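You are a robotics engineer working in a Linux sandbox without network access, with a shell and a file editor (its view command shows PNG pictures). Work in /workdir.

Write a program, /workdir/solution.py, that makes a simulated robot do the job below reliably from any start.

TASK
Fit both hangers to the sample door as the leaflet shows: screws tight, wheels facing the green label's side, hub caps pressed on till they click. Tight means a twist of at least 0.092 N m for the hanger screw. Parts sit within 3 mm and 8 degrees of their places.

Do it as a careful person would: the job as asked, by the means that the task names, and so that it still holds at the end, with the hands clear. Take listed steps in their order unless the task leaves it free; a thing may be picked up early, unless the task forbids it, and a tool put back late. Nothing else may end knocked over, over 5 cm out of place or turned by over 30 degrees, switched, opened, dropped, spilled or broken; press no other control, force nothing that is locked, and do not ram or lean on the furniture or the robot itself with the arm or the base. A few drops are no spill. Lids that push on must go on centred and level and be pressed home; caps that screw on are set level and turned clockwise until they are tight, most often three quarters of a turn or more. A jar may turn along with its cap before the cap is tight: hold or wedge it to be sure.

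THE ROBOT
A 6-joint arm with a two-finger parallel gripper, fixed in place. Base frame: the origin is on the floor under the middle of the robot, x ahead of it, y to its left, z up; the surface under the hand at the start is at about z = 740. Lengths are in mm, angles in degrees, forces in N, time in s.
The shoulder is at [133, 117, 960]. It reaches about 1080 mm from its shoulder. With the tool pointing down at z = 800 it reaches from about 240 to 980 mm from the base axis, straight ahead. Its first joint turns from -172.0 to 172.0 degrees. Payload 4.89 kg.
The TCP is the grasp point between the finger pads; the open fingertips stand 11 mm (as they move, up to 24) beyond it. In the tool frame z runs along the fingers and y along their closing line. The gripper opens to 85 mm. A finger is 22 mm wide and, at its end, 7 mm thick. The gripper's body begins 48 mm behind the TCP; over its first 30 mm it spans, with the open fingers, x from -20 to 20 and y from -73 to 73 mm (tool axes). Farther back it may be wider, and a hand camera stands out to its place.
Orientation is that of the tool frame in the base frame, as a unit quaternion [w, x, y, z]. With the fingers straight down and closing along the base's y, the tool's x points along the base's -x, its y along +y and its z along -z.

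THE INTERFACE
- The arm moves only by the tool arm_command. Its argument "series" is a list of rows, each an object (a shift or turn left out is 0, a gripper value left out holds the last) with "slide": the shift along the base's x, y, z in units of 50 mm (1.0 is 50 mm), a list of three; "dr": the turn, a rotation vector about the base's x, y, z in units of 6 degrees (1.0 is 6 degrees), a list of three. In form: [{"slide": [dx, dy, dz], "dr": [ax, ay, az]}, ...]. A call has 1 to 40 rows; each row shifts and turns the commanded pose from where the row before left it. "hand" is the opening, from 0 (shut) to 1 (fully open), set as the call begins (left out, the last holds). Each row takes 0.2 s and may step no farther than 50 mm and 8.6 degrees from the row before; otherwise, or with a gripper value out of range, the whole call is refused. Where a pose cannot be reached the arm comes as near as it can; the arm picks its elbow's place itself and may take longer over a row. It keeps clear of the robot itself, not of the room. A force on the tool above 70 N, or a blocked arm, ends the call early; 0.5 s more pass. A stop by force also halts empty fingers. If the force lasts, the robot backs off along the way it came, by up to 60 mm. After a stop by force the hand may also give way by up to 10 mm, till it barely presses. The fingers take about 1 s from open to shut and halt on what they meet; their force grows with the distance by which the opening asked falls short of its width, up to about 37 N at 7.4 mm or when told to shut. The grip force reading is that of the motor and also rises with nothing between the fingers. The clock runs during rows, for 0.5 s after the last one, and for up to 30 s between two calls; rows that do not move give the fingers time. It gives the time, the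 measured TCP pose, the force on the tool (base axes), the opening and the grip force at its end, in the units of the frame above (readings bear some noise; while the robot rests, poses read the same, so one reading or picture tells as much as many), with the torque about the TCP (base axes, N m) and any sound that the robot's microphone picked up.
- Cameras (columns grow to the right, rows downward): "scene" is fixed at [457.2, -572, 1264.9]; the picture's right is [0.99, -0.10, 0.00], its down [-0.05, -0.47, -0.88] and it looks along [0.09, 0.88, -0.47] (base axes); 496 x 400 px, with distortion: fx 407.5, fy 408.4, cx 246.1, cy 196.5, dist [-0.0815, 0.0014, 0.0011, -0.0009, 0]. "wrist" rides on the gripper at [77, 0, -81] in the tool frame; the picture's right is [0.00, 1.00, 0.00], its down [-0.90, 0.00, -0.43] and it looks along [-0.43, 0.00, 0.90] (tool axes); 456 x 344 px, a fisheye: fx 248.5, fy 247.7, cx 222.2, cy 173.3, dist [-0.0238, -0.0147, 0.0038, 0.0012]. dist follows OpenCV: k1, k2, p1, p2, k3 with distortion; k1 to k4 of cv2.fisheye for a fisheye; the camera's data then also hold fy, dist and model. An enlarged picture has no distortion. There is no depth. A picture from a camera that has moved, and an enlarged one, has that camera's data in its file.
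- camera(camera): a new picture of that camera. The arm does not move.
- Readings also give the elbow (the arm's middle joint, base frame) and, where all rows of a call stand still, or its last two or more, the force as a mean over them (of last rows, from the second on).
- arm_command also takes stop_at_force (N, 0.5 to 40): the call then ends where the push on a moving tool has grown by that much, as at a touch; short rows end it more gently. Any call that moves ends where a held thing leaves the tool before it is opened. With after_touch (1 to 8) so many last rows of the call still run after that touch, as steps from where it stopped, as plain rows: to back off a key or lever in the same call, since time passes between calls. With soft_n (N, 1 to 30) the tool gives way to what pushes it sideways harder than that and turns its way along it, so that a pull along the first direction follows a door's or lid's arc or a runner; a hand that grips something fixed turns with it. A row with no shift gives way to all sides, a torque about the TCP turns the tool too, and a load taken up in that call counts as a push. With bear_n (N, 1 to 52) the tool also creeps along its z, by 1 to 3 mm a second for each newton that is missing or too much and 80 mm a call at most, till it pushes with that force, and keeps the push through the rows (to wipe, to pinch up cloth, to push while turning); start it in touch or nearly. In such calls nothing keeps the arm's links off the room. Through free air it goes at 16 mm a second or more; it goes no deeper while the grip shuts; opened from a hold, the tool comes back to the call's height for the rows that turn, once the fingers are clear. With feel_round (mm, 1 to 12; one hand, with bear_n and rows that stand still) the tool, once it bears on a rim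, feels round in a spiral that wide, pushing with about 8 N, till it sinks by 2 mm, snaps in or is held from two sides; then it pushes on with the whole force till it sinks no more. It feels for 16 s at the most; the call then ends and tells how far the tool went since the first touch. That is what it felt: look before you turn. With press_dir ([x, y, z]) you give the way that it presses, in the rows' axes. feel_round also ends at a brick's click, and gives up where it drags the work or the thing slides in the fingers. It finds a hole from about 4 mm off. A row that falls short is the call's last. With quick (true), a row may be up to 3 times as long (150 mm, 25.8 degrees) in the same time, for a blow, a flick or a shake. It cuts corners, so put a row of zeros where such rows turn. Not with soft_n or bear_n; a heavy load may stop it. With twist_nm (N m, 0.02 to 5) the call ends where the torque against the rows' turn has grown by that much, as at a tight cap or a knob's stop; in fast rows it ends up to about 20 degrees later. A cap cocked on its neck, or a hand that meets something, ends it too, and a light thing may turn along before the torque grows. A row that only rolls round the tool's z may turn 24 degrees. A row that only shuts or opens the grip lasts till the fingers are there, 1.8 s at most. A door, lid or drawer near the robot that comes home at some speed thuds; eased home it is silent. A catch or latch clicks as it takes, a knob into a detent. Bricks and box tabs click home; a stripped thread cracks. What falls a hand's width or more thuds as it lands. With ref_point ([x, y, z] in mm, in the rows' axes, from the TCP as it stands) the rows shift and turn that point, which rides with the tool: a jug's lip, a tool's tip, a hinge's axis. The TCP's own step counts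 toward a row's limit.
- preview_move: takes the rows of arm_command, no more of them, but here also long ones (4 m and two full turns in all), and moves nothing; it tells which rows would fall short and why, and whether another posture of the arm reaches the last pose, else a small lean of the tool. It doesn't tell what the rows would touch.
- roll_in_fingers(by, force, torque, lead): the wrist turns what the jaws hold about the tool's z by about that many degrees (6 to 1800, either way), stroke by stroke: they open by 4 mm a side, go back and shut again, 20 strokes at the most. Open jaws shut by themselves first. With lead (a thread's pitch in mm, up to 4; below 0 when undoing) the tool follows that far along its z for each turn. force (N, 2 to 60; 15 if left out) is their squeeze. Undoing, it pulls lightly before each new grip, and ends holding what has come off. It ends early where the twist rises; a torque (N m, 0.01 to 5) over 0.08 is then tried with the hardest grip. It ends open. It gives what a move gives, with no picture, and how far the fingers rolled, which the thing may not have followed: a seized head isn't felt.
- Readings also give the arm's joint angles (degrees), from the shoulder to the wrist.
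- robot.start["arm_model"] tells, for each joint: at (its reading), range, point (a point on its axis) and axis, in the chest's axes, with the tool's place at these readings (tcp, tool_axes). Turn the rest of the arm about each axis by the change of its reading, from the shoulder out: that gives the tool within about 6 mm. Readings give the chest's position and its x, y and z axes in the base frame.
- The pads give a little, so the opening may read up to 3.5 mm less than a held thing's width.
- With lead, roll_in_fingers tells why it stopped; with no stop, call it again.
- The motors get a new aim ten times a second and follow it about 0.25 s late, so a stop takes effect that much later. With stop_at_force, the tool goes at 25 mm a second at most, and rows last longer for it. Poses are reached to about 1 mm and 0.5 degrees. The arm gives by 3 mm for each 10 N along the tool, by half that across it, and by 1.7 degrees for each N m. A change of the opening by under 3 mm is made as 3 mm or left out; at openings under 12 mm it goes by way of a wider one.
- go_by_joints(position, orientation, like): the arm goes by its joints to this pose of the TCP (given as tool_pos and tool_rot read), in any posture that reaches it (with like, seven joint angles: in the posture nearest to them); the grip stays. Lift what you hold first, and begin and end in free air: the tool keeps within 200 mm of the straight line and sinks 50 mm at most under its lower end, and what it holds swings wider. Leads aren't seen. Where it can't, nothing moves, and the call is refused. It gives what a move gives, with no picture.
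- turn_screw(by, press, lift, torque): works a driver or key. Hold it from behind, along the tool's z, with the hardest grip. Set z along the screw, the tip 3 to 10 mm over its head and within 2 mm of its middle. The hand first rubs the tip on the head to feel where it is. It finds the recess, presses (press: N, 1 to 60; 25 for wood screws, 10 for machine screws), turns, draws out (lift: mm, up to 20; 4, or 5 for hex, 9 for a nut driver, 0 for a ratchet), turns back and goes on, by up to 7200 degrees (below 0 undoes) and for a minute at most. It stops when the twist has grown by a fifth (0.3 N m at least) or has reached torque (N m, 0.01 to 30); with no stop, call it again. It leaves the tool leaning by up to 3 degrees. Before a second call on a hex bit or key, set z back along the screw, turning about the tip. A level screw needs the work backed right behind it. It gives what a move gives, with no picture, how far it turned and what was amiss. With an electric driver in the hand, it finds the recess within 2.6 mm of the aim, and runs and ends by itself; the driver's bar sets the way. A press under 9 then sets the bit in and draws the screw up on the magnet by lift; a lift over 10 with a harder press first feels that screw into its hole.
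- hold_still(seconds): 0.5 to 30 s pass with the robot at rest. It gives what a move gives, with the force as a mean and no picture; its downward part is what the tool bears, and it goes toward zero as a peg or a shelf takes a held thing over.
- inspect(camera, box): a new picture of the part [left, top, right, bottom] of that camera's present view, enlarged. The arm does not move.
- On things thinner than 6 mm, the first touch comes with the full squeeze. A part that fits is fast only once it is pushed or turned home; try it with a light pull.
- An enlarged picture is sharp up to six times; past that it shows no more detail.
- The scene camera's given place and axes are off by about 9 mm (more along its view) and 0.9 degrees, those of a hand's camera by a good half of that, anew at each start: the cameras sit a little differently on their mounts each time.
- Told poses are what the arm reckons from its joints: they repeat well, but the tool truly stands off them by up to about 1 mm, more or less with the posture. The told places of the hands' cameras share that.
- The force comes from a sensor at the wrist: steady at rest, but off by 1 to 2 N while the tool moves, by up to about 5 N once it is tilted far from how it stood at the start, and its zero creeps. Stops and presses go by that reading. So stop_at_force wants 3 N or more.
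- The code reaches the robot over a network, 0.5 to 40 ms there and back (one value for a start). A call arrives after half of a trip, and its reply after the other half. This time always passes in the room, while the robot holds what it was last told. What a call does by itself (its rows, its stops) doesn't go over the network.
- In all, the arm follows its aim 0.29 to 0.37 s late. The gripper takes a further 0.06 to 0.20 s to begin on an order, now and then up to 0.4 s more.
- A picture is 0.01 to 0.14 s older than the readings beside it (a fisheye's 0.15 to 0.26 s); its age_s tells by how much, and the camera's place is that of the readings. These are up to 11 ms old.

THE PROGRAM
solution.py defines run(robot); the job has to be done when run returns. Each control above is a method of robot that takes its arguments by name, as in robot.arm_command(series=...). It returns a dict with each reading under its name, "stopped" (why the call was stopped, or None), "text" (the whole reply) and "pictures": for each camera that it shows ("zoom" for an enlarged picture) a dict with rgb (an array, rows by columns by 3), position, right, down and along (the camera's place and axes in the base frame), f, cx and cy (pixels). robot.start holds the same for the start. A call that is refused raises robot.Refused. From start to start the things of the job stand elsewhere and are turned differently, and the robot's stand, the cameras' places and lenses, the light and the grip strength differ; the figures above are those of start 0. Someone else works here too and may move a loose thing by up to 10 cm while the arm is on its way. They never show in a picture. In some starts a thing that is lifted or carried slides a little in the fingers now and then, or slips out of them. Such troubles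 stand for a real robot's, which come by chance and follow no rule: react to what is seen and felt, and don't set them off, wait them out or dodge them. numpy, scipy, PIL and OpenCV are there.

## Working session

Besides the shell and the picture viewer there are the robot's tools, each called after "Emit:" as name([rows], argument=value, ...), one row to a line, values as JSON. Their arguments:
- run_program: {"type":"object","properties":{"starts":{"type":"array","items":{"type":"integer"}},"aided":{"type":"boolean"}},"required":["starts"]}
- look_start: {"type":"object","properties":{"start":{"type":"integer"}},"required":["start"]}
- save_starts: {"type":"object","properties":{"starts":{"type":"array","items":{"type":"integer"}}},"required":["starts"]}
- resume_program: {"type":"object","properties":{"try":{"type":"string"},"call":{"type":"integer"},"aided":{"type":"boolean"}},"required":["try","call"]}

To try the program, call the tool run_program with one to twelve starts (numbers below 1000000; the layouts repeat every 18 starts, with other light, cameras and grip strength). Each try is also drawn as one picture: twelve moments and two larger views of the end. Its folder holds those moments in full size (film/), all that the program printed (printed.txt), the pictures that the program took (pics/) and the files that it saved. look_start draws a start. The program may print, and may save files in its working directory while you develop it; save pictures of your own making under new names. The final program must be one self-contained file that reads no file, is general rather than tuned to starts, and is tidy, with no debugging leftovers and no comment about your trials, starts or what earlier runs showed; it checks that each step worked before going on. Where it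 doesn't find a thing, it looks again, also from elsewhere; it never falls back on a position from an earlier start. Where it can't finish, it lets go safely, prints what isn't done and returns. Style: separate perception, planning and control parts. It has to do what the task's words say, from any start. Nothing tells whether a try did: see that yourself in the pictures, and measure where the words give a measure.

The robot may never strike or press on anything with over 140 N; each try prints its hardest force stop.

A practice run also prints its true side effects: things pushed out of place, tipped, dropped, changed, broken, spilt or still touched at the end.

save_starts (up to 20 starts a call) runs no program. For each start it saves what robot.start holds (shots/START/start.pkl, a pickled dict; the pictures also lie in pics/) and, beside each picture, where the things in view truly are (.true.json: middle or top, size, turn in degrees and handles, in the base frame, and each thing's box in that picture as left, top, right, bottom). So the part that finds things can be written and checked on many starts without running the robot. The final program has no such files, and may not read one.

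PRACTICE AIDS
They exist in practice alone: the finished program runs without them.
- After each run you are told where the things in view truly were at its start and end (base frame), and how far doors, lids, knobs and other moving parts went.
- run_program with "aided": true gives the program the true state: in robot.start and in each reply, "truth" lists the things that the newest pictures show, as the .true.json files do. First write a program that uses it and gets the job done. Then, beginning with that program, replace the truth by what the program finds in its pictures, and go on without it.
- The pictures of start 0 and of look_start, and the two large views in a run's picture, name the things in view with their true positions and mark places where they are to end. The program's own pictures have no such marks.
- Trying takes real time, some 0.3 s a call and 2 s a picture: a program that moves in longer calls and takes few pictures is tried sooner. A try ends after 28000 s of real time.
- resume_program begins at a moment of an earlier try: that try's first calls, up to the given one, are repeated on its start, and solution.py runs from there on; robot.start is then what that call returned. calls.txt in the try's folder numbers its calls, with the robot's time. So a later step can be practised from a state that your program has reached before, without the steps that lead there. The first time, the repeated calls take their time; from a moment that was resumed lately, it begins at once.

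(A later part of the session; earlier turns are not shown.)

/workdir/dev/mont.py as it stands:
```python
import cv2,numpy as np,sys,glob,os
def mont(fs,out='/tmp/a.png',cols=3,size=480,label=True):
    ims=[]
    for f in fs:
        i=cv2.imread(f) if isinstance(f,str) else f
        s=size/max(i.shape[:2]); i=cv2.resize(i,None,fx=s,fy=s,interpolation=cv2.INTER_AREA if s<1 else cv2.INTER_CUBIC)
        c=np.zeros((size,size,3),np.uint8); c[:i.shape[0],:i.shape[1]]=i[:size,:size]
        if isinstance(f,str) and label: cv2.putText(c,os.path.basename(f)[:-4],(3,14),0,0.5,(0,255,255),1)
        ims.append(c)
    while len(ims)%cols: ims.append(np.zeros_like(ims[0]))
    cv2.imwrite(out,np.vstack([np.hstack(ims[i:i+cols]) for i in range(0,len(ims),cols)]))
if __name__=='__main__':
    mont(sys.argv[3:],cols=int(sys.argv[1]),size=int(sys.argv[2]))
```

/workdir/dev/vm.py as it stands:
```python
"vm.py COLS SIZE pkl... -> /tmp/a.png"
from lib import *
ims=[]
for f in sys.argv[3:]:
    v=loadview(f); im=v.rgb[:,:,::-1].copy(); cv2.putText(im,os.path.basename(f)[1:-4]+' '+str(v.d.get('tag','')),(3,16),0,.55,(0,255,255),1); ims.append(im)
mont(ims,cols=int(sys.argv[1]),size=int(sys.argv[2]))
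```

Emit:
run_program(starts=[77,72,59,65,73,74], aided=true)

```text
start 77: the program ran to its end; ended at 1394 s after 787 calls; force stops 0; side effects: none; picture: runs/051_start77/film.png
truly, at the start (base frame, mm): hanger bracket middle [945.0, -264.0, 753.0], turned -26.0 degrees; axle post middle [654.0, -238.0, 755.0], turned 2.0 degrees; nylon wheel middle [696.0, -442.0, 745.0], turned 26.0 degrees; hanger bracket middle [859.0, -327.0, 753.0], turned -16.0 degrees; axle post middle [768.0, 2.0, 755.0], turned -130.0 degrees; nylon wheel middle [737.0, -85.0, 745.0], turned 68.0 degrees; hanger screw middle [507.0, -230.0, 743.0], turned 136.0 degrees; hanger screw middle [476.0, -387.0, 743.0], turned 84.0 degrees; hub cap middle [445.0, -448.0, 745.0], turned 107.0 degrees; hub cap middle [787.0, -141.0, 745.0], turned -62.0 degrees; electric cross screwdriver middle [604.0, -529.0, 899.0], turned -133.0 degrees; way bar (green end pushed in: it drives in; red: o middle [601.0, -526.0, 848.0], slid to 5.0 (shut -5.0, open 5.0); screw block middle [537.0, -410.0, 750.0], turned -135.0 degrees; tool block middle [605.0, -530.0, 775.0], turned -133.0 degrees; rubber door stop middle [407.0, -562.0, 750.0], turned -135.0 degrees; pull handle middle [495.0, -651.0, 750.0], turned -47.0 degrees
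truly, at the end (base frame, mm): hanger bracket middle [693.0, -347.0, 855.0], turned 45.0 degrees; axle post middle [848.0, -176.0, 872.0], turned -135.0 degrees; hanger bracket middle [855.0, -184.0, 855.0], turned -135.0 degrees; axle post middle [686.0, -339.0, 872.0], turned -135.0 degrees; nylon wheel middle [737.0, -85.0, 745.0], turned 68.0 degrees; hanger screw middle [476.0, -387.0, 743.0], turned 84.0 degrees; hub cap middle [445.0, -448.0, 745.0], turned 107.0 degrees; hanger screw middle [605.0, -403.0, 743.0], turned 118.0 degrees; hanger screw middle [561.0, -306.0, 744.0], turned -131.0 degrees; hub cap middle [787.0, -141.0, 745.0], turned -62.0 degrees; electric cross screwdriver middle [604.0, -529.0, 899.0], turned -133.0 degrees; way bar (green end pushed in: it drives in; red: o middle [601.0, -526.0, 848.0], slid to 5.0 (shut -5.0, open 5.0); screw block middle [537.0, -410.0, 750.0], turned -135.0 degrees; electric cross screwdriver shaft middle [605.0, -530.0, 795.0], turned to -0.0 degrees (shut 0.0, open 360.0); tool block middle [605.0, -530.0, 775.0], turned -133.0 degrees; hanger leaflet middle [976.0, -494.0, 873.0], turned -132.0 degrees
truly, parts that move: way bar (green end pushed in: it drives in; red: o slides from -5 (shut) to 5 (open) mm: 5 at the start, 5 to 5 on the way, 5 at the end; electric cross screwdriver shaft turns from 0 (shut) to 360 (open) degrees: -0 at the start, -0 to -0 on the way, -0 at the end; fittings box lid flap turns from 90 (shut) to 0 (open) degrees: 0 at the start, 0 to 0 on the way, 0 at the end; fittings box left lid wing turns from 90 (shut) to 0 (open) degrees: 0 at the start, 0 to 0 on the way, 0 at the end; fittings box left back ear turns from 90 (shut) to 0 (open) degrees: 0 at the start, 0 to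 0 on the way, 0 at the end; fittings box lid turns from 90 (shut) to 0 (open) degrees: 0 at the start, 0 to 0 on the way, 0 at the end

start 72: the program ran to its end; ended at 2069 s after 1159 calls; force stops 0; side effects: fb handle was pushed out of place; picture: runs/051_start72/film.png
truly, at the start (base frame, mm): hanger bracket middle [578.0, 464.0, 753.0], turned 155.0 degrees; axle post middle [796.0, 518.0, 755.0], turned 99.0 degrees; nylon wheel middle [649.0, 615.0, 745.0], turned -91.0 degrees; hanger bracket middle [592.0, 227.0, 753.0], turned -94.0 degrees; axle post middle [582.0, 323.0, 755.0], turned -138.0 degrees; nylon wheel middle [767.0, 451.0, 745.0], turned 10.0 degrees; hanger screw middle [497.0, -36.0, 743.0], turned -115.0 degrees; hanger screw middle [550.0, -101.0, 743.0], turned 173.0 degrees; hub cap middle [841.0, 152.0, 745.0], turned 164.0 degrees
truly, at the end (base frame, mm): hanger bracket middle [685.0, 145.0, 855.0], turned 90.0 degrees; axle post middle [674.0, 375.0, 872.0], turned -90.0 degrees; nylon wheel middle [649.0, 615.0, 745.0], turned -91.0 degrees; hanger bracket middle [685.0, 375.0, 855.0], turned -90.0 degrees; axle post middle [674.0, 145.0, 872.0], turned -90.0 degrees; hanger screw middle [497.0, -36.0, 743.0], turned -115.0 degrees; hanger screw middle [550.0, -101.0, 743.0], turned 173.0 degrees; hanger screw middle [805.0, 267.0, 743.0], turned -156.0 degrees; hub cap middle [841.0, 152.0, 745.0], turned 164.0 degrees; electric cross screwdriver middle [856.0, -28.0, 899.0], turned -73.0 degrees; screw block middle [620.0, -10.0, 750.0], turned -90.0 degrees; way bar (green end pushed in: it drives in; red: o middle [851.0, -29.0, 848.0], slid to 5.0 (shut -5.0, open 5.0); electric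 cross screwdriver shaft middle [856.0, -28.0, 795.0], turned to -0.0 degrees (shut 0.0, open 360.0); tool block middle [857.0, -28.0, 775.0], turned -73.0 degrees; pull handle middle [708.0, -124.0, 750.0], turned 20.0 degrees; hanger leaflet middle [993.0, 292.0, 873.0], turned -86.0 degrees
truly, parts that move: way bar (green end pushed in: it drives in; red: o slides from -5 (shut) to 5 (open) mm: 5 at the start, 5 to 5 on the way, 5 at the end; electric cross screwdriver shaft turns from 0 (shut) to 360 (open) degrees: -0 at the start, -0 to -0 on the way, -0 at the end; fittings box lid flap turns from 90 (shut) to 0 (open) degrees: 0 at the start, 0 to 0 on the way, 0 at the end; fittings box right lid wing turns from 90 (shut) to 0 (open) degrees: 0 at the start, 0 to 0 on the way, 0 at the end; fittings box lid turns from 90 (shut) to 0 (open) degrees: 0 at the start, 0 to 0 on the way, 0 at the end; fittings box left lid wing turns from 90 (shut) to 0 (open) degrees: 0 at the start, 0 to 0 on the way, 0 at the end; fittings box left back ear turns from 90 (shut) to 0 (open) degrees: 0 at the start, 0 to 0 on the way, 0 at the end; fittings box back wall turns from 90 (shut) to 0 (open) degrees: -0 at the start, -0 to -0 on the way, -0 at the end

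start 59: the program crashed; ended at 5425 s after 2682 calls; force stops 0; side effects: fb handle was pushed out of place; hg post1 is still touched; picture: runs/051_start59/film.png
truly, at the start (base frame, mm): hanger bracket middle [945.0, -264.0, 753.0], turned -26.0 degrees; axle post middle [654.0, -238.0, 755.0], turned 2.0 degrees; nylon wheel middle [696.0, -442.0, 745.0], turned 26.0 degrees; hanger bracket middle [859.0, -327.0, 753.0], turned -16.0 degrees; axle post middle [768.0, 2.0, 755.0], turned -130.0 degrees; nylon wheel middle [737.0, -85.0, 745.0], turned 68.0 degrees; hub cap middle [445.0, -448.0, 745.0], turned 107.0 degrees; hub cap middle [787.0, -141.0, 745.0], turned -62.0 degrees; rubber door stop middle [407.0, -562.0, 750.0], turned -135.0 degrees; electric cross screwdriver middle [604.0, -529.0, 899.0], turned -133.0 degrees; fittings box lid flap middle [321.0, -636.0, 741.0], turned to 0.0 degrees (shut 90.0, open 0.0); fittings box left lid wing middle [177.0, -617.0, 741.0], turned to 0.0 degrees (shut 90.0, open 0.0); way bar (green end pushed in: it drives in; red: o middle [601.0, -526.0, 848.0], slid to 5.0 (shut -5.0, open 5.0); screw block middle [537.0, -410.0, 750.0], turned -135.0 degrees; fittings box lid middle [256.0, -701.0, 741.0], turned to 0.0 degrees (shut 90.0, open 0.0)
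truly, at the end (base frame, mm): hanger bracket middle [856.0, -184.0, 855.0], turned -135.0 degrees; axle post middle [814.0, -14.0, 806.0], turned -59.0 degrees; hanger bracket middle [890.0, -92.0, 750.0], turned -113.0 degrees; nylon wheel middle [737.0, -85.0, 745.0], turned 68.0 degrees; hanger screw middle [507.0, -230.0, 743.0], turned 136.0 degrees; hanger screw middle [476.0, -387.0, 743.0], turned 84.0 degrees; hub cap middle [445.0, -448.0, 745.0], turned 107.0 degrees; hanger screw middle [605.0, -403.0, 743.0], turned 118.0 degrees; hanger screw middle [561.0, -306.0, 744.0], turned -131.0 degrees; hub cap middle [787.0, -141.0, 745.0], turned -62.0 degrees
truly, parts that move: fittings box lid flap turns from 90 (shut) to 0 (open) degrees: 0 at the start, 0 to 0 on the way, 0 at the end; fittings box left lid wing turns from 90 (shut) to 0 (open) degrees: 0 at the start, 0 to 0 on the way, 0 at the end; way bar (green end pushed in: it drives in; red: o slides from -5 (shut) to 5 (open) mm: 5 at the start, 5 to 5 on the way, 5 at the end; fittings box lid turns from 90 (shut) to 0 (open) degrees: 0 at the start, 0 to 0 on the way, 0 at the end; electric cross screwdriver shaft turns from 0 (shut) to 360 (open) degrees: -0 at the start, -0 to -0 on the way, -0 at the end; fittings box right lid wing turns from 90 (shut) to 0 (open) degrees: 0 at the start, 0 to 0 on the way, 0 at the end; fittings box back wall turns from 90 (shut) to 0 (open) degrees: -0 at the start, -0 to -0 on the way, -0 at the end; fittings box right back ear turns from 90 (shut) to 0 (open) degrees: 0 at the start, 0 to 0 on the way, 0 at the end
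Traceback (most recent call last):
  File "solution.py", line 2490, in run
    log('====',site.name); job.fit(site); log('RESULT ok'); break
                           ~~~~~~~^^^^^^
  File "solution.py", line 2358, in fit
    self.fitter.insert(site)
    ~~~~~~~~~~~~~~~~~~^^^^^^
  File "solution.py", line 2064, in insert
    home = self.approach(site, way)
  File "solution.py", line 2074, in approach
    rig, host, shape = self.rig, self.bench.placed[site.host], site.kind.shape
                                 ~~~~~~~~~~~~~~~~~^^^^^^^^^^^
KeyError: 'right bracket'

start 65: the program crashed; ended at 1746 s after 1029 calls; force stops 0; side effects: hg post2 is still touched; picture: runs/051_start65/film.png
truly, at the start (base frame, mm): hanger bracket middle [540.0, 364.0, 753.0], turned 100.0 degrees; axle post middle [568.0, 296.0, 755.0], turned -89.0 degrees; nylon wheel middle [498.0, 533.0, 745.0], turned -114.0 degrees; hanger bracket middle [750.0, 686.0, 753.0], turned 125.0 degrees; axle post middle [589.0, 644.0, 755.0], turned -126.0 degrees; nylon wheel middle [818.0, 509.0, 745.0], turned -17.0 degrees; hanger screw middle [638.0, 9.0, 743.0], turned -33.0 degrees; hanger screw middle [497.0, 174.0, 743.0], turned 129.0 degrees; hub cap middle [812.0, 372.0, 745.0], turned 97.0 degrees; hanger screw middle [514.0, 46.0, 743.0], turned -136.0 degrees; hub cap middle [500.0, 283.0, 745.0], turned 67.0 degrees
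truly, at the end (base frame, mm): hanger bracket middle [542.0, 312.0, 753.0], turned 31.0 degrees; axle post middle [568.0, 296.0, 755.0], turned -88.0 degrees; nylon wheel middle [498.0, 533.0, 745.0], turned -114.0 degrees; hanger bracket middle [750.0, 686.0, 753.0], turned 125.0 degrees; axle post middle [589.0, 644.0, 806.0], turned -126.0 degrees; nylon wheel middle [818.0, 509.0, 745.0], turned -17.0 degrees; hanger screw middle [638.0, 9.0, 743.0], turned -33.0 degrees; hanger screw middle [497.0, 174.0, 743.0], turned 129.0 degrees; hub cap middle [812.0, 372.0, 745.0], turned 97.0 degrees; hanger screw middle [578.0, 434.0, 743.0], turned -155.0 degrees; hanger screw middle [514.0, 46.0, 743.0], turned -136.0 degrees; hub cap middle [500.0, 283.0, 745.0], turned 67.0 degrees; hanger leaflet middle [973.0, 490.0, 873.0], turned -84.0 degrees
truly, parts that move: way bar (green end pushed in: it drives in; red: o slides from -5 (shut) to 5 (open) mm: 5 at the start, 5 to 5 on the way, 5 at the end; electric cross screwdriver shaft turns from 0 (shut) to 360 (open) degrees: -0 at the start, -0 to -0 on the way, -0 at the end; fittings box lid flap turns from 90 (shut) to 0 (open) degrees: 0 at the start, 0 to 0 on the way, 0 at the end; fittings box left lid wing turns from 90 (shut) to 0 (open) degrees: 0 at the start, 0 to 0 on the way, 0 at the end; fittings box lid turns from 90 (shut) to 0 (open) degrees: 0 at the start, 0 to 0 on the way, 0 at the end; fittings box left back ear turns from 90 (shut) to 0 (open) degrees: 0 at the start, 0 to 0 on the way, 0 at the end; fittings box right lid wing turns from 90 (shut) to 0 (open) degrees: 0 at the start, 0 to 0 on the way, 0 at the end
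Traceback (most recent call last):
  File "solution.py", line 2490, in run
    log('====',site.name); job.fit(site); log('RESULT ok'); break
                           ~~~~~~~^^^^^^
  File "solution.py", line 2358, in fit
    self.fitter.insert(site)
    ~~~~~~~~~~~~~~~~~~^^^^^^
  File "solution.py", line 2064, in insert
    home = self.approach(site, way)
  File "solution.py", line 2074, in approach
    rig, host, shape = self.rig, self.bench.placed[site.host], site.kind.shape
                                 ~~~~~~~~~~~~~~~~~^^^^^^^^^^^
KeyError: 'left bracket'

start 73: the program ran to its end; ended at 1103 s after 717 calls; force stops 0; side effects: none; picture: runs/051_start73/film.png
truly, at the start (base frame, mm): hanger bracket middle [673.0, 639.0, 753.0], turned 60.0 degrees; nylon wheel middle [601.0, 457.0, 745.0], turned -41.0 degrees; hanger bracket middle [590.0, 377.0, 753.0], turned -145.0 degrees; axle post middle [502.0, 483.0, 755.0], turned 8.0 degrees; nylon wheel middle [646.0, 232.0, 745.0], turned -78.0 degrees; hanger screw middle [527.0, 242.0, 743.0], turned 82.0 degrees; hanger screw middle [845.0, 23.0, 743.0], turned 108.0 degrees; hub cap middle [693.0, 329.0, 745.0], turned 100.0 degrees; hanger screw middle [636.0, 123.0, 744.0], turned -175.0 degrees; hanger screw middle [577.0, 82.0, 743.0], turned -178.0 degrees; hub cap middle [672.0, 281.0, 745.0], turned -19.0 degrees
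truly, at the end (base frame, mm): hanger bracket middle [735.0, 195.0, 855.0], turned 90.0 degrees; axle post middle [724.0, 425.0, 872.0], turned -90.0 degrees; nylon wheel middle [601.0, 457.0, 745.0], turned -41.0 degrees; hanger bracket middle [735.0, 425.0, 855.0], turned -90.0 degrees; axle post middle [724.0, 195.0, 872.0], turned -90.0 degrees; nylon wheel middle [646.0, 232.0, 745.0], turned -78.0 degrees; hanger screw middle [845.0, 23.0, 743.0], turned 108.0 degrees; hub cap middle [693.0, 329.0, 745.0], turned 100.0 degrees; hanger screw middle [636.0, 123.0, 744.0], turned -175.0 degrees; hanger screw middle [577.0, 82.0, 743.0], turned -178.0 degrees; hub cap middle [672.0, 281.0, 745.0], turned -19.0 degrees; electric cross screwdriver middle [844.0, 138.0, 899.0], turned -86.0 degrees; way bar (green end pushed in: it drives in; red: o middle [839.0, 137.0, 848.0], slid to 5.0 (shut -5.0, open 5.0); electric cross screwdriver shaft middle [844.0, 138.0, 795.0], turned to -0.0 degrees (shut 0.0, open 360.0); tool block middle [845.0, 138.0, 775.0], turned -86.0 degrees; screw block middle [670.0, 40.0, 750.0], turned -90.0 degrees
truly, parts that move: way bar (green end pushed in: it drives in; red: o slides from -5 (shut) to 5 (open) mm: 5 at the start, 5 to 5 on the way, 5 at the end; electric cross screwdriver shaft turns from 0 (shut) to 360 (open) degrees: -0 at the start, -0 to -0 on the way, -0 at the end; fittings box right lid wing turns from 90 (shut) to 0 (open) degrees: 0 at the start, 0 to 0 on the way, 0 at the end; fittings box lid flap turns from 90 (shut) to 0 (open) degrees: 0 at the start, 0 to 0 on the way, 0 at the end; fittings box left lid wing turns from 90 (shut) to 0 (open) degrees: 0 at the start, 0 to 0 on the way, 0 at the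 end; fittings box left back ear turns from 90 (shut) to 0 (open) degrees: 0 at the start, 0 to 0 on the way, 0 at the end; fittings box lid turns from 90 (shut) to 0 (open) degrees: 0 at the start, 0 to 0 on the way, 0 at the end

start 74: the program ran to its end; ended at 768 s after 505 calls; force stops 0; side effects: none; picture: runs/051_start74/film.png
truly, at the start (base frame, mm): hanger bracket middle [555.0, 429.0, 753.0], turned 4.0 degrees; axle post middle [670.0, 418.0, 755.0], turned 43.0 degrees; nylon wheel middle [405.0, -31.0, 745.0], turned 131.0 degrees; hanger bracket middle [620.0, 513.0, 753.0], turned -60.0 degrees; axle post middle [509.0, 154.0, 755.0], turned 47.0 degrees; hanger screw middle [384.0, 55.0, 743.0], turned 45.0 degrees; hanger screw middle [409.0, 87.0, 743.0], turned 139.0 degrees; hub cap middle [513.0, 31.0, 745.0], turned -68.0 degrees; hanger screw middle [449.0, 111.0, 744.0], turned -75.0 degrees; hub cap middle [376.0, 253.0, 745.0], turned -39.0 degrees
truly, at the end (base frame, mm): hanger bracket middle [585.0, 325.0, 855.0], turned -90.0 degrees; axle post middle [574.0, 95.0, 872.0], turned -90.0 degrees; nylon wheel middle [405.0, -31.0, 745.0], turned 131.0 degrees; hanger bracket middle [585.0, 95.0, 855.0], turned 90.0 degrees; axle post middle [574.0, 324.0, 872.0], turned -90.0 degrees; hanger screw middle [384.0, 55.0, 743.0], turned 45.0 degrees; hanger screw middle [409.0, 87.0, 743.0], turned 139.0 degrees; hub cap middle [513.0, 31.0, 745.0], turned -68.0 degrees; hanger screw middle [449.0, 111.0, 744.0], turned -75.0 degrees; hub cap middle [376.0, 253.0, 745.0], turned -39.0 degrees; electric cross screwdriver middle [749.0, -76.0, 899.0], turned -105.0 degrees; screw block middle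 [520.0, -60.0, 750.0], turned -90.0 degrees; way bar (green end pushed in: it drives in; red: o middle [744.0, -74.0, 848.0], slid to 5.0 (shut -5.0, open 5.0); electric cross screwdriver shaft middle [750.0, -76.0, 795.0], turned to -0.0 degrees (shut 0.0, open 360.0); tool block middle [750.0, -76.0, 775.0], turned -105.0 degrees; hanger leaflet middle [864.0, 293.0, 873.0], turned -76.0 degrees
truly, parts that move: way bar (green end pushed in: it drives in; red: o slides from -5 (shut) to 5 (open) mm: 5 at the start, 5 to 5 on the way, 5 at the end; electric cross screwdriver shaft turns from 0 (shut) to 360 (open) degrees: -0 at the start, -0 to -0 on the way, -0 at the end
```

```bash
cd /workdir && for s in 59 65 72 77 73; do echo "## $s"; grep -E "====|SETBACK|TIPPED|RESULT|holds|rough|shove |heard" runs/051_start$s/log.txt | grep -v "snap" | cut -c1-170 | head -60; done
```

```text
## 59
[97] ==== tip left bracket
[131] TIPPED bracket 1
[131] ==== left bracket
[140] holds bracket [265.  66. -91.] 0 [] staging ({'lean': 12, 'az': 90, 'camup': False, 'w': 26, 'op': 38.0, 'cost': 3.0}, [858.47,  32.21, 747.05], 0.0)
[159] SETBACK a bracket slid in the fingers
[159] ==== left bracket
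[178] holds bracket [265.  65. -91.] 0 [] staging ({'lean': 12, 'az': 90, 'camup': False, 'w': 26, 'op': 38.0, 'cost': 3.0}, [858.47,  32.21, 747.05], 0.0)
[196] SETBACK a bracket slid in the fingers
[196] ==== left bracket
[215] holds bracket [265.  65. -91.] 0 [] staging ({'lean': 12, 'az': 89, 'camup': False, 'w': 26, 'op': 38.0, 'cost': 3.0}, [858.47,  32.21, 747.05], 0.0)
[234] SETBACK a bracket slid in the fingers
[234] ==== left bracket
[253] holds bracket [266.  65. -91.] 0 [] staging ({'lean': 12, 'az': 90, 'camup': False, 'w': 26, 'op': 38.0, 'cost': 3.0}, [911.5 ,  75.92, 747.05], 0.0)
[267] SETBACK a bracket slid in the fingers
[267] ==== left bracket
[286] holds bracket [265.  65. -91.] 0 [] staging ({'lean': 12, 'az': 90, 'camup': False, 'w': 26, 'op': 38.0, 'cost': 3.0}, [858.47,  32.21, 747.05], 0.0)
[304]    ! arm_command stopped in row 14: the held thing left the tool; the commanded pose is now the measured one ['heard: thud']
[304] SETBACK a move was cut short
[304] ==== tip left bracket
[338] TIPPED bracket 1
[338] ==== left bracket
[348] holds bracket [326. 125. -91.] 0 [] staging ({'lean': 38, 'az': 90, 'camup': True, 'w': 76, 'op': 85.0, 'cost': 6.2}, [908.83,  57.21, 747.25], 5.42638020387426)
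[383] holds bracket [320. 135. -88.] 78 {'lean': 0, 'az': -180, 'camup': True, 'w': 26, 'op': 38.0, 'cost': 0.0} staging None
[436] RESULT ok
[436] ==== tip left post
[473] TIPPED post 1
[473] ==== left post
[945] holds post [-464.  -58.  -91.] 0 [] staging None
[945] rough 126 {'lean': 0, 'az': -32, 'camup': True, 'w': 42.0, 'op': 54.0, 'cost': 2.8} shoves 0
[1440] holds post [ 314.  123. -109.] 0 [] staging None
[1440] rough 0 [] shoves 0
[1441] SETBACK the hand cannot get at a post
[1441] ==== left post
[1609] holds post [184. 193. -87.] 4 {'lean': 45, 'az': -40, 'camup': True, 'w': 19, 'op': 31.0, 'cost': 0.7} staging None
[1642] RESULT ok
[1642] ==== tip right post
[1676] TIPPED post 1
[1676] ==== right post
[2110] holds post [ 359.   85. -109.] 0 [] staging None
[2110] rough 0 [] shoves 0
[2111] SETBACK the hand cannot get at a post
[2111] ==== right post
[2596] holds post [345.  85. -95.] 0 [] staging None
[2596] rough 1144 {'lean': 6, 'az': 140, 'camup': True, 'w': 14.0, 'op': 26.0, 'cost': 1.2} shoves 0
[2629] holds post [205. 145. -92.] 0 [] staging ({'lean': 45, 'az': -130, 'camup': True, 'w': 53.5, 'op': 65.5, 'cost': 1.5}, [829.49,  -5.88, 742.35], 8.382347845659428)
[2667] holds post [206. 149. -87.] 4 {'lean': 31, 'az': 31, 'camup': True, 'w': 19, 'op': 31.0, 'cost': 2.2} staging None
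## 65
[96] ==== tip left bracket
[130] TIPPED bracket 1
[130] ==== left bracket
[139] holds bracket [385. 145. -91.] 0 [] staging ({'lean': 12, 'az': 180, 'camup': False, 'w': 26, 'op': 38.0, 'cost': 3.0}, [514.96, 608.16, 747.82], 0.0)
[153] SETBACK a bracket slid in the fingers
[153] ==== left bracket
[172] holds bracket [385. 145. -91.] 0 [] staging ({'lean': 12, 'az': 180, 'camup': False, 'w': 26, 'op': 38.0, 'cost': 3.0}, [514.96, 608.16, 747.82], 0.0)
[186] SETBACK a bracket slid in the fingers
[186] ==== left bracket
[205] holds bracket [385. 145. -91.] 0 [] staging ({'lean': 12, 'az': 179, 'camup': False, 'w': 26, 'op': 38.0, 'cost': 3.0}, [514.96, 608.16, 747.82], 0.0)
[225] SETBACK a bracket slid in the fingers
[225] ==== left bracket
[244] holds bracket [385. 144. -91.] 0 [] staging ({'lean': 12, 'az': 180, 'camup': False, 'w': 26, 'op': 38.0, 'cost': 3.0}, [514.96, 608.16, 747.82], 0.0)
[259] SETBACK a bracket slid in the fingers
[259] ==== left bracket
[278] holds bracket [385. 144. -91.] 0 [] staging ({'lean': 12, 'az': 180, 'camup': False, 'w': 26, 'op': 38.0, 'cost': 3.0}, [514.96, 608.16, 747.82], 0.0)
[295] SETBACK a bracket slid in the fingers
[295] ==== tip left bracket
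[796] ==== left bracket
[815] holds bracket [-395.  145.  -91.] 0 [] staging ({'lean': 12, 'az': 180, 'camup': False, 'w': 26, 'op': 38.0, 'cost': 3.0}, [540.49, 111.61, 747.82], 0.0)
[830] SETBACK a bracket slid in the fingers
[830] ==== left bracket
[849] holds bracket [-395.  145.  -91.] 0 [] staging ({'lean': 12, 'az': 180, 'camup': False, 'w': 26, 'op': 38.0, 'cost': 3.0}, [520.51, 131.63, 747.82], 0.0)
[866] SETBACK a bracket slid in the fingers
[866] ==== left bracket
[886] holds bracket [-395.  143.  -91.] 0 [] staging ({'lean': 12, 'az': 180, 'camup': False, 'w': 26, 'op': 38.0, 'cost': 3.0}, [520.51, 131.63, 747.82], 0.0)
[900] SETBACK a bracket slid in the fingers
[900] ==== left bracket
[919] holds bracket [-395.  144.  -91.] 0 [] staging ({'lean': 12, 'az': 180, 'camup': False, 'w': 26, 'op': 38.0, 'cost': 3.0}, [520.51, 131.63, 747.82], 0.0)
[934] SETBACK a bracket slid in the fingers
[934] ==== left bracket
[955] holds bracket [-395.  144.  -91.] 0 [] staging ({'lean': 12, 'az': 180, 'camup': False, 'w': 26, 'op': 38.0, 'cost': 3.0}, [540.49, 111.61, 747.82], 0.0)
[973] SETBACK a bracket slid in the fingers
[973] ==== tip left post
[993] SETBACK (tip) the hand met something at a post
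[993] ==== left post
[1014] holds post [284.  95. -87.] 4 {'lean': 31, 'az': -36, 'camup': True, 'w': 19, 'op': 31.0, 'cost': 2.1} staging None
## 72
[96] ==== tip left bracket
[131] TIPPED bracket 1
[131] ==== left bracket
[140] holds bracket [-195.  166.  -91.] 0 [] staging ({'lean': 12, 'az': 120, 'camup': False, 'w': 26, 'op': 38.0, 'cost': 3.0}, [539.89, 131.85, 746.61], 0.0)
[175] holds bracket [-128.  145.  -88.] 78 {'lean': 0, 'az': -180, 'camup': True, 'w': 26, 'op': 38.0, 'cost': 0.0} staging None
[215] RESULT ok
[215] ==== tip right bracket
[246] TIPPED bracket 1
[246] ==== right bracket
[255] holds bracket [344. 146. -91.] 0 [] staging ({'lean': 12, 'az': -150, 'camup': False, 'w': 26, 'op': 38.0, 'cost': 3.0}, [534.07, 488.38, 746.61], 0.0)
[290] holds bracket [227. 147. -88.] 92 {'lean': 0, 'az': -180, 'camup': True, 'w': 26, 'op': 38.0, 'cost': 0.0} staging None
[339] RESULT ok
[339] ==== tip left post
[348] ==== left post
[357] holds post [ 258. -111.  -87.] 0 [] staging ({'lean': 31, 'az': -171, 'camup': True, 'w': 19, 'op': 31.0, 'cost': 1.8}, [671.47, 539.78, 739.93], 0.0)
[396] holds post [265.   4. -87.] 8 {'lean': 45, 'az': 120, 'camup': True, 'w': 19, 'op': 31.0, 'cost': 0.6} staging None
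[430] RESULT ok
[430] ==== tip right post
[466] TIPPED post 2
[466] ==== right post
[725] holds post [-475.  -45.  -90.] 0 [] staging None
[725] rough 152 {'lean': 0, 'az': -30, 'camup': True, 'w': 38.0, 'op': 50.0, 'cost': 2.9} shoves 0
[986] holds post [ 31. 104. -96.] 0 [] staging None
[986] rough 1461 {'lean': 0, 'az': 14, 'camup': True, 'w': 14.0, 'op': 26.0, 'cost': 1.2} shoves 0
[1023] holds post [-75. 144. -92.] 0 [] staging ({'lean': 45, 'az': 89, 'camup': True, 'w': 53.5, 'op': 65.5, 'cost': 1.5}, [536.8 , 167.66, 741.91], 8.382347845659368)
[1062] holds post [-75. 150. -87.] 6 {'lean': 45, 'az': -96, 'camup': True, 'w': 19, 'op': 31.0, 'cost': 0.6} staging None
[1068] SETBACK a post has been moved
[1068] ==== right post
[1087] holds post [-117.   79.  -87.] 0 [] staging ({'lean': 45, 'az': 174, 'camup': True, 'w': 53.5, 'op': 65.5, 'cost': 3.0}, [524.96, 153.54, 739.93], 0.0)
[1121] holds post [-115.  145.  -87.] 6 {'lean': 45, 'az': 150, 'camup': True, 'w': 19, 'op': 31.0, 'cost': 0.6} staging None
[1159] RESULT ok
## 77
[114] ==== tip left bracket
[145] TIPPED bracket 1
[145] ==== left bracket
[154] holds bracket [267.   7. -91.] 0 [] staging ({'lean': 12, 'az': 90, 'camup': False, 'w': 26, 'op': 38.0, 'cost': 3.4}, [901.07, -10.36, 745.92], 0.0)
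[191] holds bracket [272.  93. -88.] 72 {'lean': 0, 'az': -180, 'camup': True, 'w': 26, 'op': 38.0, 'cost': 0.0} staging None
[223] RESULT ok
[223] ==== tip right bracket
[254] TIPPED bracket 1
[254] ==== right bracket
[263] holds bracket [384.   6. -91.] 0 [] staging ({'lean': 24, 'az': -180, 'camup': False, 'w': 76, 'op': 85.0, 'cost': 7.5}, [929.36, -41.2 , 743.46], 8.573722408681832
[278] SETBACK a bracket slipped
[278] ==== right bracket
[397] holds bracket [390. -10. -91.] 0 [] staging ({'lean': 24, 'az': -174, 'camup': False, 'w': 76, 'op': 85.0, 'cost': 8.4}, [915.21, -27.06, 743.46], 8.573722408681817
[414]    ! arm_command stopped in row 12: the held thing left the tool; the commanded pose is now the measured one ['heard: thud']
[414] SETBACK a move was cut short
[414] ==== right bracket
[430] holds bracket [306. -28. -88.] 10 {'lean': 12, 'az': 168, 'camup': False, 'w': 26, 'op': 38.0, 'cost': 3.6} staging None
[471] RESULT ok
[471] ==== tip left post
[509] TIPPED post 1
[509] ==== left post
[518] holds post [245. 105. -92.] 0 [] staging ({'lean': 45, 'az': 179, 'camup': True, 'w': 53.5, 'op': 65.5, 'cost': 2.9}, [918.02,  52.66, 741.22], 8.382347845659403)
[555] holds post [321. 107. -87.] 10 {'lean': 45, 'az': 121, 'camup': True, 'w': 19, 'op': 31.0, 'cost': 0.6} staging None
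[594] RESULT ok
[594] ==== tip right post
[627] TIPPED post 1
[627] ==== right post
[676] holds post [264.  92. -93.] 0 [] staging None
[676] rough 1686 {'lean': 0, 'az': 145, 'camup': True, 'w': 14.0, 'op': 26.0, 'cost': 0.7} shoves 0
[710] holds post [385. 146. -92.] 0 [] staging ({'lean': 0, 'az': -95, 'camup': True, 'w': 53.5, 'op': 65.5, 'cost': 5.2}, [ 673.84, -161.71,  743.99], 6.1121778264911395
[748] holds post [ -3. 127. -87.] 6 {'lean': 45, 'az': 123, 'camup': True, 'w': 19, 'op': 31.0, 'cost': 0.6} staging None
[787] RESULT ok
## 73
[125] ==== tip left bracket
[156] TIPPED bracket 1
[156] ==== left bracket
[165] holds bracket [225.  85. -91.] 0 [] staging ({'lean': 12, 'az': -150, 'camup': False, 'w': 26, 'op': 38.0, 'cost': 3.0}, [586.39, 561.17, 747.4 ], 0.0)
[197] holds bracket [247. 146. -88.] 78 {'lean': 0, 'az': -180, 'camup': True, 'w': 26, 'op': 38.0, 'cost': -0.0} staging None
[247] RESULT ok
[247] ==== tip right bracket
[281] TIPPED bracket 1
[281] ==== right bracket
[290] holds bracket [405.  66. -91.] 0 [] staging ({'lean': 12, 'az': 180, 'camup': False, 'w': 26, 'op': 38.0, 'cost': 3.6}, [603.79, 638.65, 747.4 ], 0.0)
[306]    ! arm_command stopped in row 19: the held thing left the tool; the commanded pose is now the measured one ['heard: thud']
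[306] SETBACK a move was cut short
[306] ==== right bracket
[322] holds bracket [286.  76. -88.] 66 {'lean': 0, 'az': -180, 'camup': True, 'w': 26, 'op': 38.0, 'cost': -0.0} staging None
[368] RESULT ok
[368] ==== tip left post
[407] ==== left post
[455] holds post [ 27. -44. -87.] 0 [] staging None
[455] rough 26 {'lean': 6, 'az': 0, 'camup': True, 'w': 46.0, 'op': 58.0, 'cost': 2.8} shoves 0
[498] holds post [ 26. 143. -87.] 0 [] staging ({'lean': 45, 'az': -180, 'camup': True, 'w': 19, 'op': 31.0, 'cost': 0.4}, [581.23, 570.11, 740.73], 0.0)
[517] SETBACK a move was cut short
[517] ==== left post
[533] holds post [237. 129. -87.] 10 {'lean': 45, 'az': 122, 'camup': True, 'w': 19, 'op': 31.0, 'cost': 0.6} staging None
[568] RESULT ok
[568] ==== tip right post
[603] TIPPED post 2
[603] ==== right post
[612] holds post [307. 146. -92.] 0 [] staging ({'lean': 45, 'az': -57, 'camup': True, 'w': 53.5, 'op': 65.5, 'cost': 1.5}, [595.73, 598.67, 742.7 ], 8.382347845659385)
[647] holds post [303. 149. -87.] 4 {'lean': 45, 'az': -60, 'camup': True, 'w': 19, 'op': 31.0, 'cost': 0.9} staging None
[662] SETBACK a post slipped
[662] ==== right post
[678] holds post [298. 148. -87.] 2 {'lean': 38, 'az': -60, 'camup': True, 'w': 19, 'op': 31.0, 'cost': 1.8} staging None
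[717] RESULT ok
```

```bash
cd /workdir && awk -F'[][]' '$2>=131 && $2<=180' runs/051_start59/log.txt | cut -c1-210; echo; awk -F'[][]' '$2>=139 && $2<=154' runs/051_start65/log.txt | cut -c1-210; ls runs/051_start59/o01[4-6]*.jpg runs/051_start65/o01[45]*.jpg; cat dev/lib.py
```

```text
[131] TIPPED bracket 1
[131] ==== left bracket
[140] lie bracket [(-33, 0.27), (438, 0.82), (-15, 0.28), (-41, 0.23)]
[140] holds bracket [265.  66. -91.] 0 [] staging ({'lean': 12, 'az': 90, 'camup': False, 'w': 26, 'op': 38.0, 'cost': 3.0}, [858.47,  32.21, 747.05], 0.0)
[146] last look [ 0.5  -0.04  0.  ] 0.1 [  0.87 424.1 ]
[154] table 0.14 rise 1.99
[156] gripped 26.0 [-0.31 -0.26  0.28]
[159] in hand [0.79 0.76 0.88] 2 [([-0.1,  0. ], -0.0), ([-0.2,  0.1], -0.6), ([-3.6,  6. ], -36.4)]
[159]       truth-est bracket [ 0.4  3.9 -3.3] tool [4.5 0.4 2.4]
[159] SETBACK a bracket slid in the fingers
[159] ==== left bracket
[178] lie bracket [(-47, 0.26), (450, 0.84), (-12, 0.28), (-39, 0.23)]
[178] holds bracket [265.  65. -91.] 0 [] staging ({'lean': 12, 'az': 90, 'camup': False, 'w': 26, 'op': 38.0, 'cost': 3.0}, [858.47,  32.21, 747.05], 0.0)

[139] lie bracket [(-40, 0.26), (364, 0.76), (13, 0.32), (-58, 0.21)]
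[139] holds bracket [385. 145. -91.] 0 [] staging ({'lean': 12, 'az': 180, 'camup': False, 'w': 26, 'op': 38.0, 'cost': 3.0}, [514.96, 608.16, 747.82], 0.0)
[144] last look [-0.42  0.18  0.  ] -0.1 [  0.78 423.58]
[144]       truth-est bracket [-0.7 -0.5 -1.5] tool [ 1.  -0.5  1.3]
[148] table 0.47 rise 1.99
[150] gripped 25.9 [0.08 0.01 0.22]
[153] in hand [0.73 0.64 0.81] 2 [([0.3, 0. ], 0.0), ([-0.2,  0.5], -4.4), ([-3. ,  8.7], -36.1)]
[153]       truth-est bracket [-7.  -0.2 -2.7] tool [ 7.5 -0.2  1.2]
[153] SETBACK a bracket slid in the fingers
[153] ==== left bracket
runs/051_start59/o0146.jpg
runs/051_start59/o0159.jpg
runs/051_start65/o0144.jpg
runs/051_start65/o0153.jpg
import glob,os,sys,json,pickle
for _f in sorted(glob.glob('/workdir/src/*.py')): exec(compile(open(_f).read(),_f,'exec'))
from mont import mont
np.set_printoptions(precision=2,suppress=True,linewidth=170)
def loadpic(f):
    c=json.load(open(f[:-4]+'.json'))
    for k in ('position','right','down','along'): c[k]=np.array(c[k])
    c['rgb']=cv2.imread(f)[:,:,::-1].copy(); c['file']=f
    return c
def draw(view,items,k=1):
    im=cv2.resize(view.rgb[:,:,::-1].copy(),None,fx=k,fy=k,interpolation=cv2.INTER_CUBIC)
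    for sh,T in items:
        for p in view.outline(sh,T)[1]:
            cv2.circle(im,tuple((((p+.5)*k-.5)*16).round().astype(int)),10,(0,0,255) if im[int(p[1]*k),int(p[0]*k),2]<1.5*im[int(p[1]*k),int(p[0]*k),1] else (0,255,0),-1,cv2.LINE_AA,4)
    return im
def loadview(f):
    d=pickle.load(open(f,'rb'))
    if 'jpg' in d: d['rgb']=cv2.imdecode(d['jpg'],1)
    v=View(dict(rgb=d['rgb'],f=d['f'],cx=d['c'][0],cy=d['c'][1]),d['tool'],inv(d['tool'])@d['T'])
    v.blockers=hand_blockers(d['op'],v.tool); v.d=d
    return v
def survey(s):
    d=glob.glob(f'/workdir/runs/03[789]_start{s}'); d=[x for x in sorted(d) if os.path.exists(x+'/door.npy')][-1]
    return np.load(d+'/door.npy'),[loadview(f) for f in sorted(glob.glob(d+'/v*.pkl'))]
def tiles(s):
    M,D,L,B=pickle.load(open('/workdir/dev/cal18.pkl','rb'))[s]
    vs=[v for v in survey(s)[1] if v.d['tag']=='t']
    for v in vs:
        v.T=v.tool@M; v.blockers+=[(DOOR,D,0),(DOOR_FEET,D,0),(LEAFLET,L,0),(PARKED_DRIVER,B,1)]
    return D,L,B,vs
def log(*a,draw=None):
    if a and os.environ.get('V'): print(*a)
def describe(h,part):
    W=part.T@inv(h.G); return dict(lean=round(angle_between(W[:3,2],-Z)),az=round(heading(-W[:3,2])),camup=bool(W[2,0]>-.01),w=h.grip.width,op=h.opening,cost=round(float(h.cost),1))
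class Fake:
    class Refused(Exception): pass
def state(f,view=None):
    d=pickle.load(open(f,'rb')); r=Fake(); r.start=d['start']; job=Job(r); b=job.bench; K={k.name:k for k in KINDS+BYSTANDERS}
    job.rig.eye.mount=d['mount']; b.table=d['table']; P=d['placed']; job.scout.set_door(P['door']); job.scout.set_driver(P['block'],P['driver'])
    b.placed['leaflet']=Thing(LEAFLET,P['leaflet'],boxes=LEAFLET_BOXES); job.done=d['done']
    for s in job.sites:
        if s.name in P: b.placed[s.name]=Thing(s.kind.shape,P[s.name],s.kind)
    b.loose=[Thing(K[k].shape,T,K[k]) if k else Thing(Shape([c],step=100),T) for k,T,c in d['loose']]
    if 'now' in d: job.rig.arm.now=d['now']
    if view:
        v=loadview(view); q=Rotation.from_matrix(v.tool[:3,:3]).as_quat(); job.rig.arm.now=dict(tool_pos=v.tool[:3,3],tool_rot=q[[3,0,1,2]],opening=v.d['op'])
    return job
def listing(job):
    D=job.bench.door
    for t in job.bench.loose: print(t.kind.name if t.kind else np.ptp(t.shape.corners,axis=0).round(),carry(inv(D),t.middle)[:2].round(),end='; ')
    print()
```

```bash
cd /workdir && python dev/mont.py 2 640 runs/051_start59/o0146.jpg runs/051_start59/o0159.jpg runs/051_start65/o0144.jpg runs/051_start65/o0153.jpg
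```

```text
(no output)
```

View /tmp/a.png

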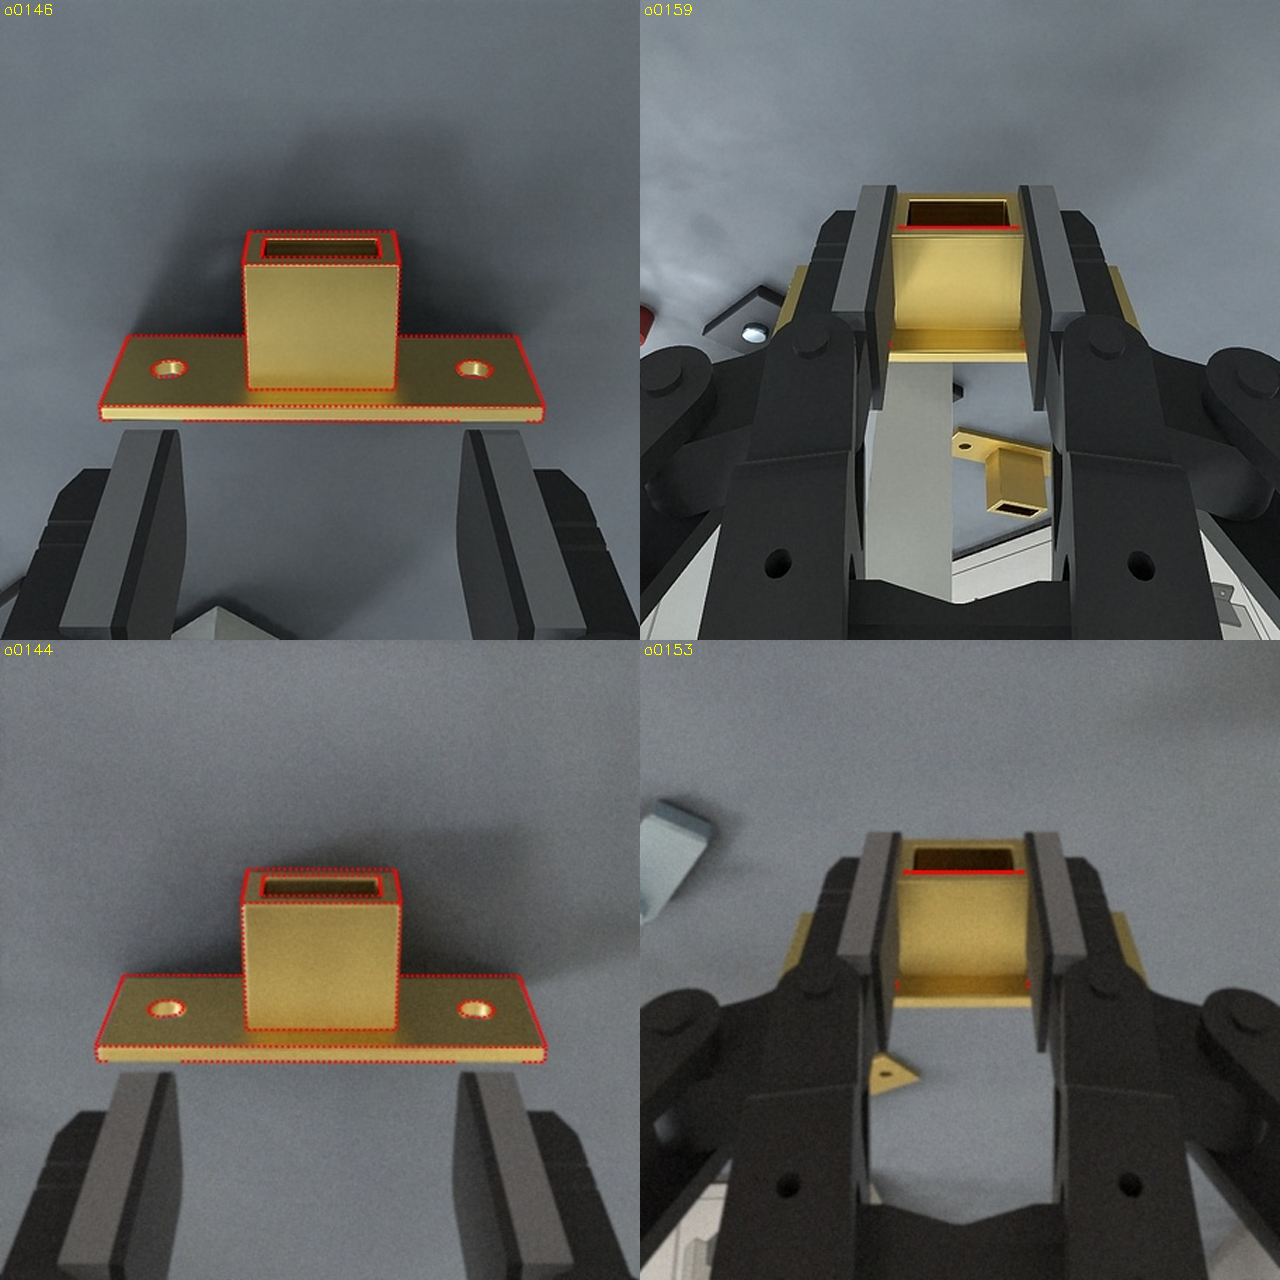

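```bash
cd /workdir && w(){ echo "## $1"; awk -F'[][]' -v a=$2 -v b=$3 '$2>=a && $2<=b' runs/051_start$1/log.txt | grep -vE "^\[[0-9]+\] scan" | cut -c1-200 | head -${4:-14}; }; w 59 473 520; w 72 466 510; w 77 627 680 24; w 73 368 456 30
```

```text
## 59
[473] TIPPED post 1
[473] ==== left post
[482] lie post [(-53, 0.22), (48, 0.39), (36, 0.36), (-2, 0.29)]
[487] identify [902.  42.] [14. 26.] True {'bracket': 0.0, 'screw': 0.3, 'post': 0.18, 'wheel': 0.0, 'door stop': 0.0, 'pull handle': 0}
[487] identify [902.  42.] [14. 26.] False {'bracket': 0.0, 'screw': 0.18, 'post': 0.32, 'wheel': 0.43, 'door stop': 0, 'pull handle': 0}
[487] examined [903.  43. 740.] [([26., 50., 30.], [902.,  42.])]
[508] astray post [902.  42. 740.] 0.31 [907.95  44.02 735.81] [-0.06  0.31 -0.95]
[508]       truth-est post [-7.9 -9.  11.2] tool [ 11.6 -10.3  -5.4]
## 72
[466] TIPPED post 2
[466] ==== right post
[471] identify [591. 291.] [12.  7.] True {'screw': 0.39, 'post': 0, 'wheel': 0.0, 'door stop': 0.0, 'pull handle': 0}
[471] identify [591. 291.] [12.  7.] False {'screw': 0.07, 'post': 0, 'wheel': 0.0, 'door stop': 0, 'pull handle': 0}
[471] examined [578. 290. 740.] [([23., 11., 14.], [591., 291.])]
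[481] identify [579. 281.] [25. 13.] True {'bracket': 0.0, 'screw': 0.19, 'post': 0.18, 'wheel': 0.0, 'door stop': 0.0, 'pull handle': 0}
[481] identify [579. 281.] [25. 13.] False {'bracket': 0.0, 'screw': 0, 'post': 0.34, 'wheel': 0.19, 'door stop': 0, 'pull handle': 0}
[481] examined [576. 283. 740.] [([49., 25., 29.], [579., 281.])]
[498] astray post [579. 281. 740.] 0.34 [579.93 291.7  745.7 ] [ 1.   -0.02 -0.02]
[498]       truth-est post [ 0.1 -2.7  1.3] tool [-1.  -2.5 -1.3]
[507] astray post [685. 305. 845.] 0.16 [678.78 357.06 867.82] [-1.    0.04  0.01]
[507]       truth-est post [-4.8 17.9  4.2] tool [ 5.7 17.5 -4.8]
## 77
[627] TIPPED post 1
[627] ==== right post
[636] lie post [(-72, 0.21), (52, 0.38), (37, 0.37), (-16, 0.27)]
[641] identify [906. -20.] [26. 13.] True {'bracket': 0.0, 'screw': 0.29, 'post': 0.17, 'wheel': 0.0, 'door stop': 0.0, 'pull handle': 0}
[641] identify [906. -20.] [26. 13.] False {'bracket': 0.0, 'screw': 0.28, 'post': 0.32, 'wheel': 0.18, 'door stop': 0, 'pull handle': 0}
[641] examined [906. -21. 739.] [([50., 25., 30.], [906., -20.])]
[658] astray post [906. -20. 739.] 0.46 [895.41 -13.51 748.06] [-0.99 -0.04 -0.11]
[658]       truth-est post [ 2.6 -1.5 -1.1] tool [-2.2  0.9  2.1]
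[667] astray post [ 830. -138.  739.] 0.17 [ 846.28 -148.08  774.92] [ 0.98 -0.    0.19]
[667]       truth-est post [  1.7 -27.9  97.1] tool [-57.9 -11.9 -81.9]
[676] astray post [ 869. -169.  844.] 0.2 [ 877.65 -174.88  856.29] [-0.03  0.52 -0.85]
[676]       truth-est post [-29.6  -1.1  15.7] tool [  3.4 -22.1 -25. ]
[676] holds post [264.  92. -93.] 0 [] staging None
[676] rough 1686 {'lean': 0, 'az': 145, 'camup': True, 'w': 14.0, 'op': 26.0, 'cost': 0.7} shoves 0
## 73
[368] check right bracket 0.77 short [0.93] [ 0.2  -0.06  0.36] [-0.56 -0.86 -0.5 ]
[368] RESULT ok
[368] ==== tip left post
[373] examined [794. 328. 741.] []
[378] examined [777. 338. 741.] []
[383] identify [777. 324.] [ 5. 12.] True {'bracket': 0, 'screw': 0.31, 'post': 0, 'wheel': 0.08, 'door stop': 0.0, 'pull handle': 0}
[383] identify [777. 324.] [ 5. 12.] False {'bracket': 0, 'screw': 0, 'post': 0, 'wheel': 0.12, 'door stop': 0, 'pull handle': 0}
[383] examined [781. 330. 741.] [([ 7., 23., 10.], [777., 324.])]
[388] examined [777. 354. 741.] []
[393] examined [780. 338. 741.] []
[402] examined [769. 360. 741.] []
[407] astray post [777. 324. 741.] 0.8 [778.7  337.69 735.67] [ 0.04 -0.02 -1.  ]
[407]       truth-est post [ 0.3 -0.7 19.3] tool [  0.4  -1.1 -19.3]
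[407] ==== left post
[412] examined [793. 342. 741.] []
[417] examined [779. 340. 741.] []
[426] examined [790. 343. 741.] []
[431] identify [785. 334.] [ 9. 17.] True {'bracket': 0, 'screw': 0.19, 'post': 0, 'wheel': 0.16, 'door stop': 0.0, 'pull handle': 0}
[431] identify [785. 334.] [ 9. 17.] False {'bracket': 0, 'screw': 0.0, 'post': 0, 'wheel': 0.38, 'door stop': 0, 'pull handle': 0}
[431] examined [784. 348. 741.] [([15., 31., 19.], [785., 334.])]
[436] astray post [735. 445. 846.] 0.2 [740.03 451.27 873.16] [0.25 0.11 0.96]
[436]       truth-est post [-238.    31.7 -118.2] tool [ 199.6 -178.3   -2.9]
[441] identify [776. 341.] [13. 25.] True {'bracket': 0.17, 'screw': 0.23, 'post': 0.75, 'wheel': 0.25, 'door stop': 0.0, 'pull handle': 0}
[441] examined [765. 348. 741.] [('post', [779., 337.])]
[455] lie post [(278, 0.69), (5, 0.31), (15, 0.33), (142, 0.65)]
[455] holds post [ 27. -44. -87.] 0 [] staging None
[455] rough 26 {'lean': 6, 'az': 0, 'camup': True, 'w': 46.0, 'op': 58.0, 'cost': 2.8} shoves 0
```

```bash
cd /workdir && ls runs/051_start59/v04[78]*.pkl runs/051_start72/v04[678]*.pkl runs/051_start77/v06[34]*.pkl | xargs -n1 basename | tr '\n' ' '; python dev/vm.py 3 450 runs/051_start59/v0482.pkl runs/051_start59/v0487.pkl runs/051_start72/v0481.pkl runs/051_start72/v0498.pkl runs/051_start77/v0636.pkl runs/051_start77/v0641.pkl
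```

```text
v0477.pkl v0478.pkl v0482.pkl v0486.pkl v0487.pkl v0470.pkl v0471.pkl v0472.pkl v0476.pkl v0480.pkl v0481.pkl v0485.pkl v0489.pkl v0631.pkl v0632.pkl v0636.pkl v0640.pkl v0641.pkl v0645.pkl v0649.pkl 
```

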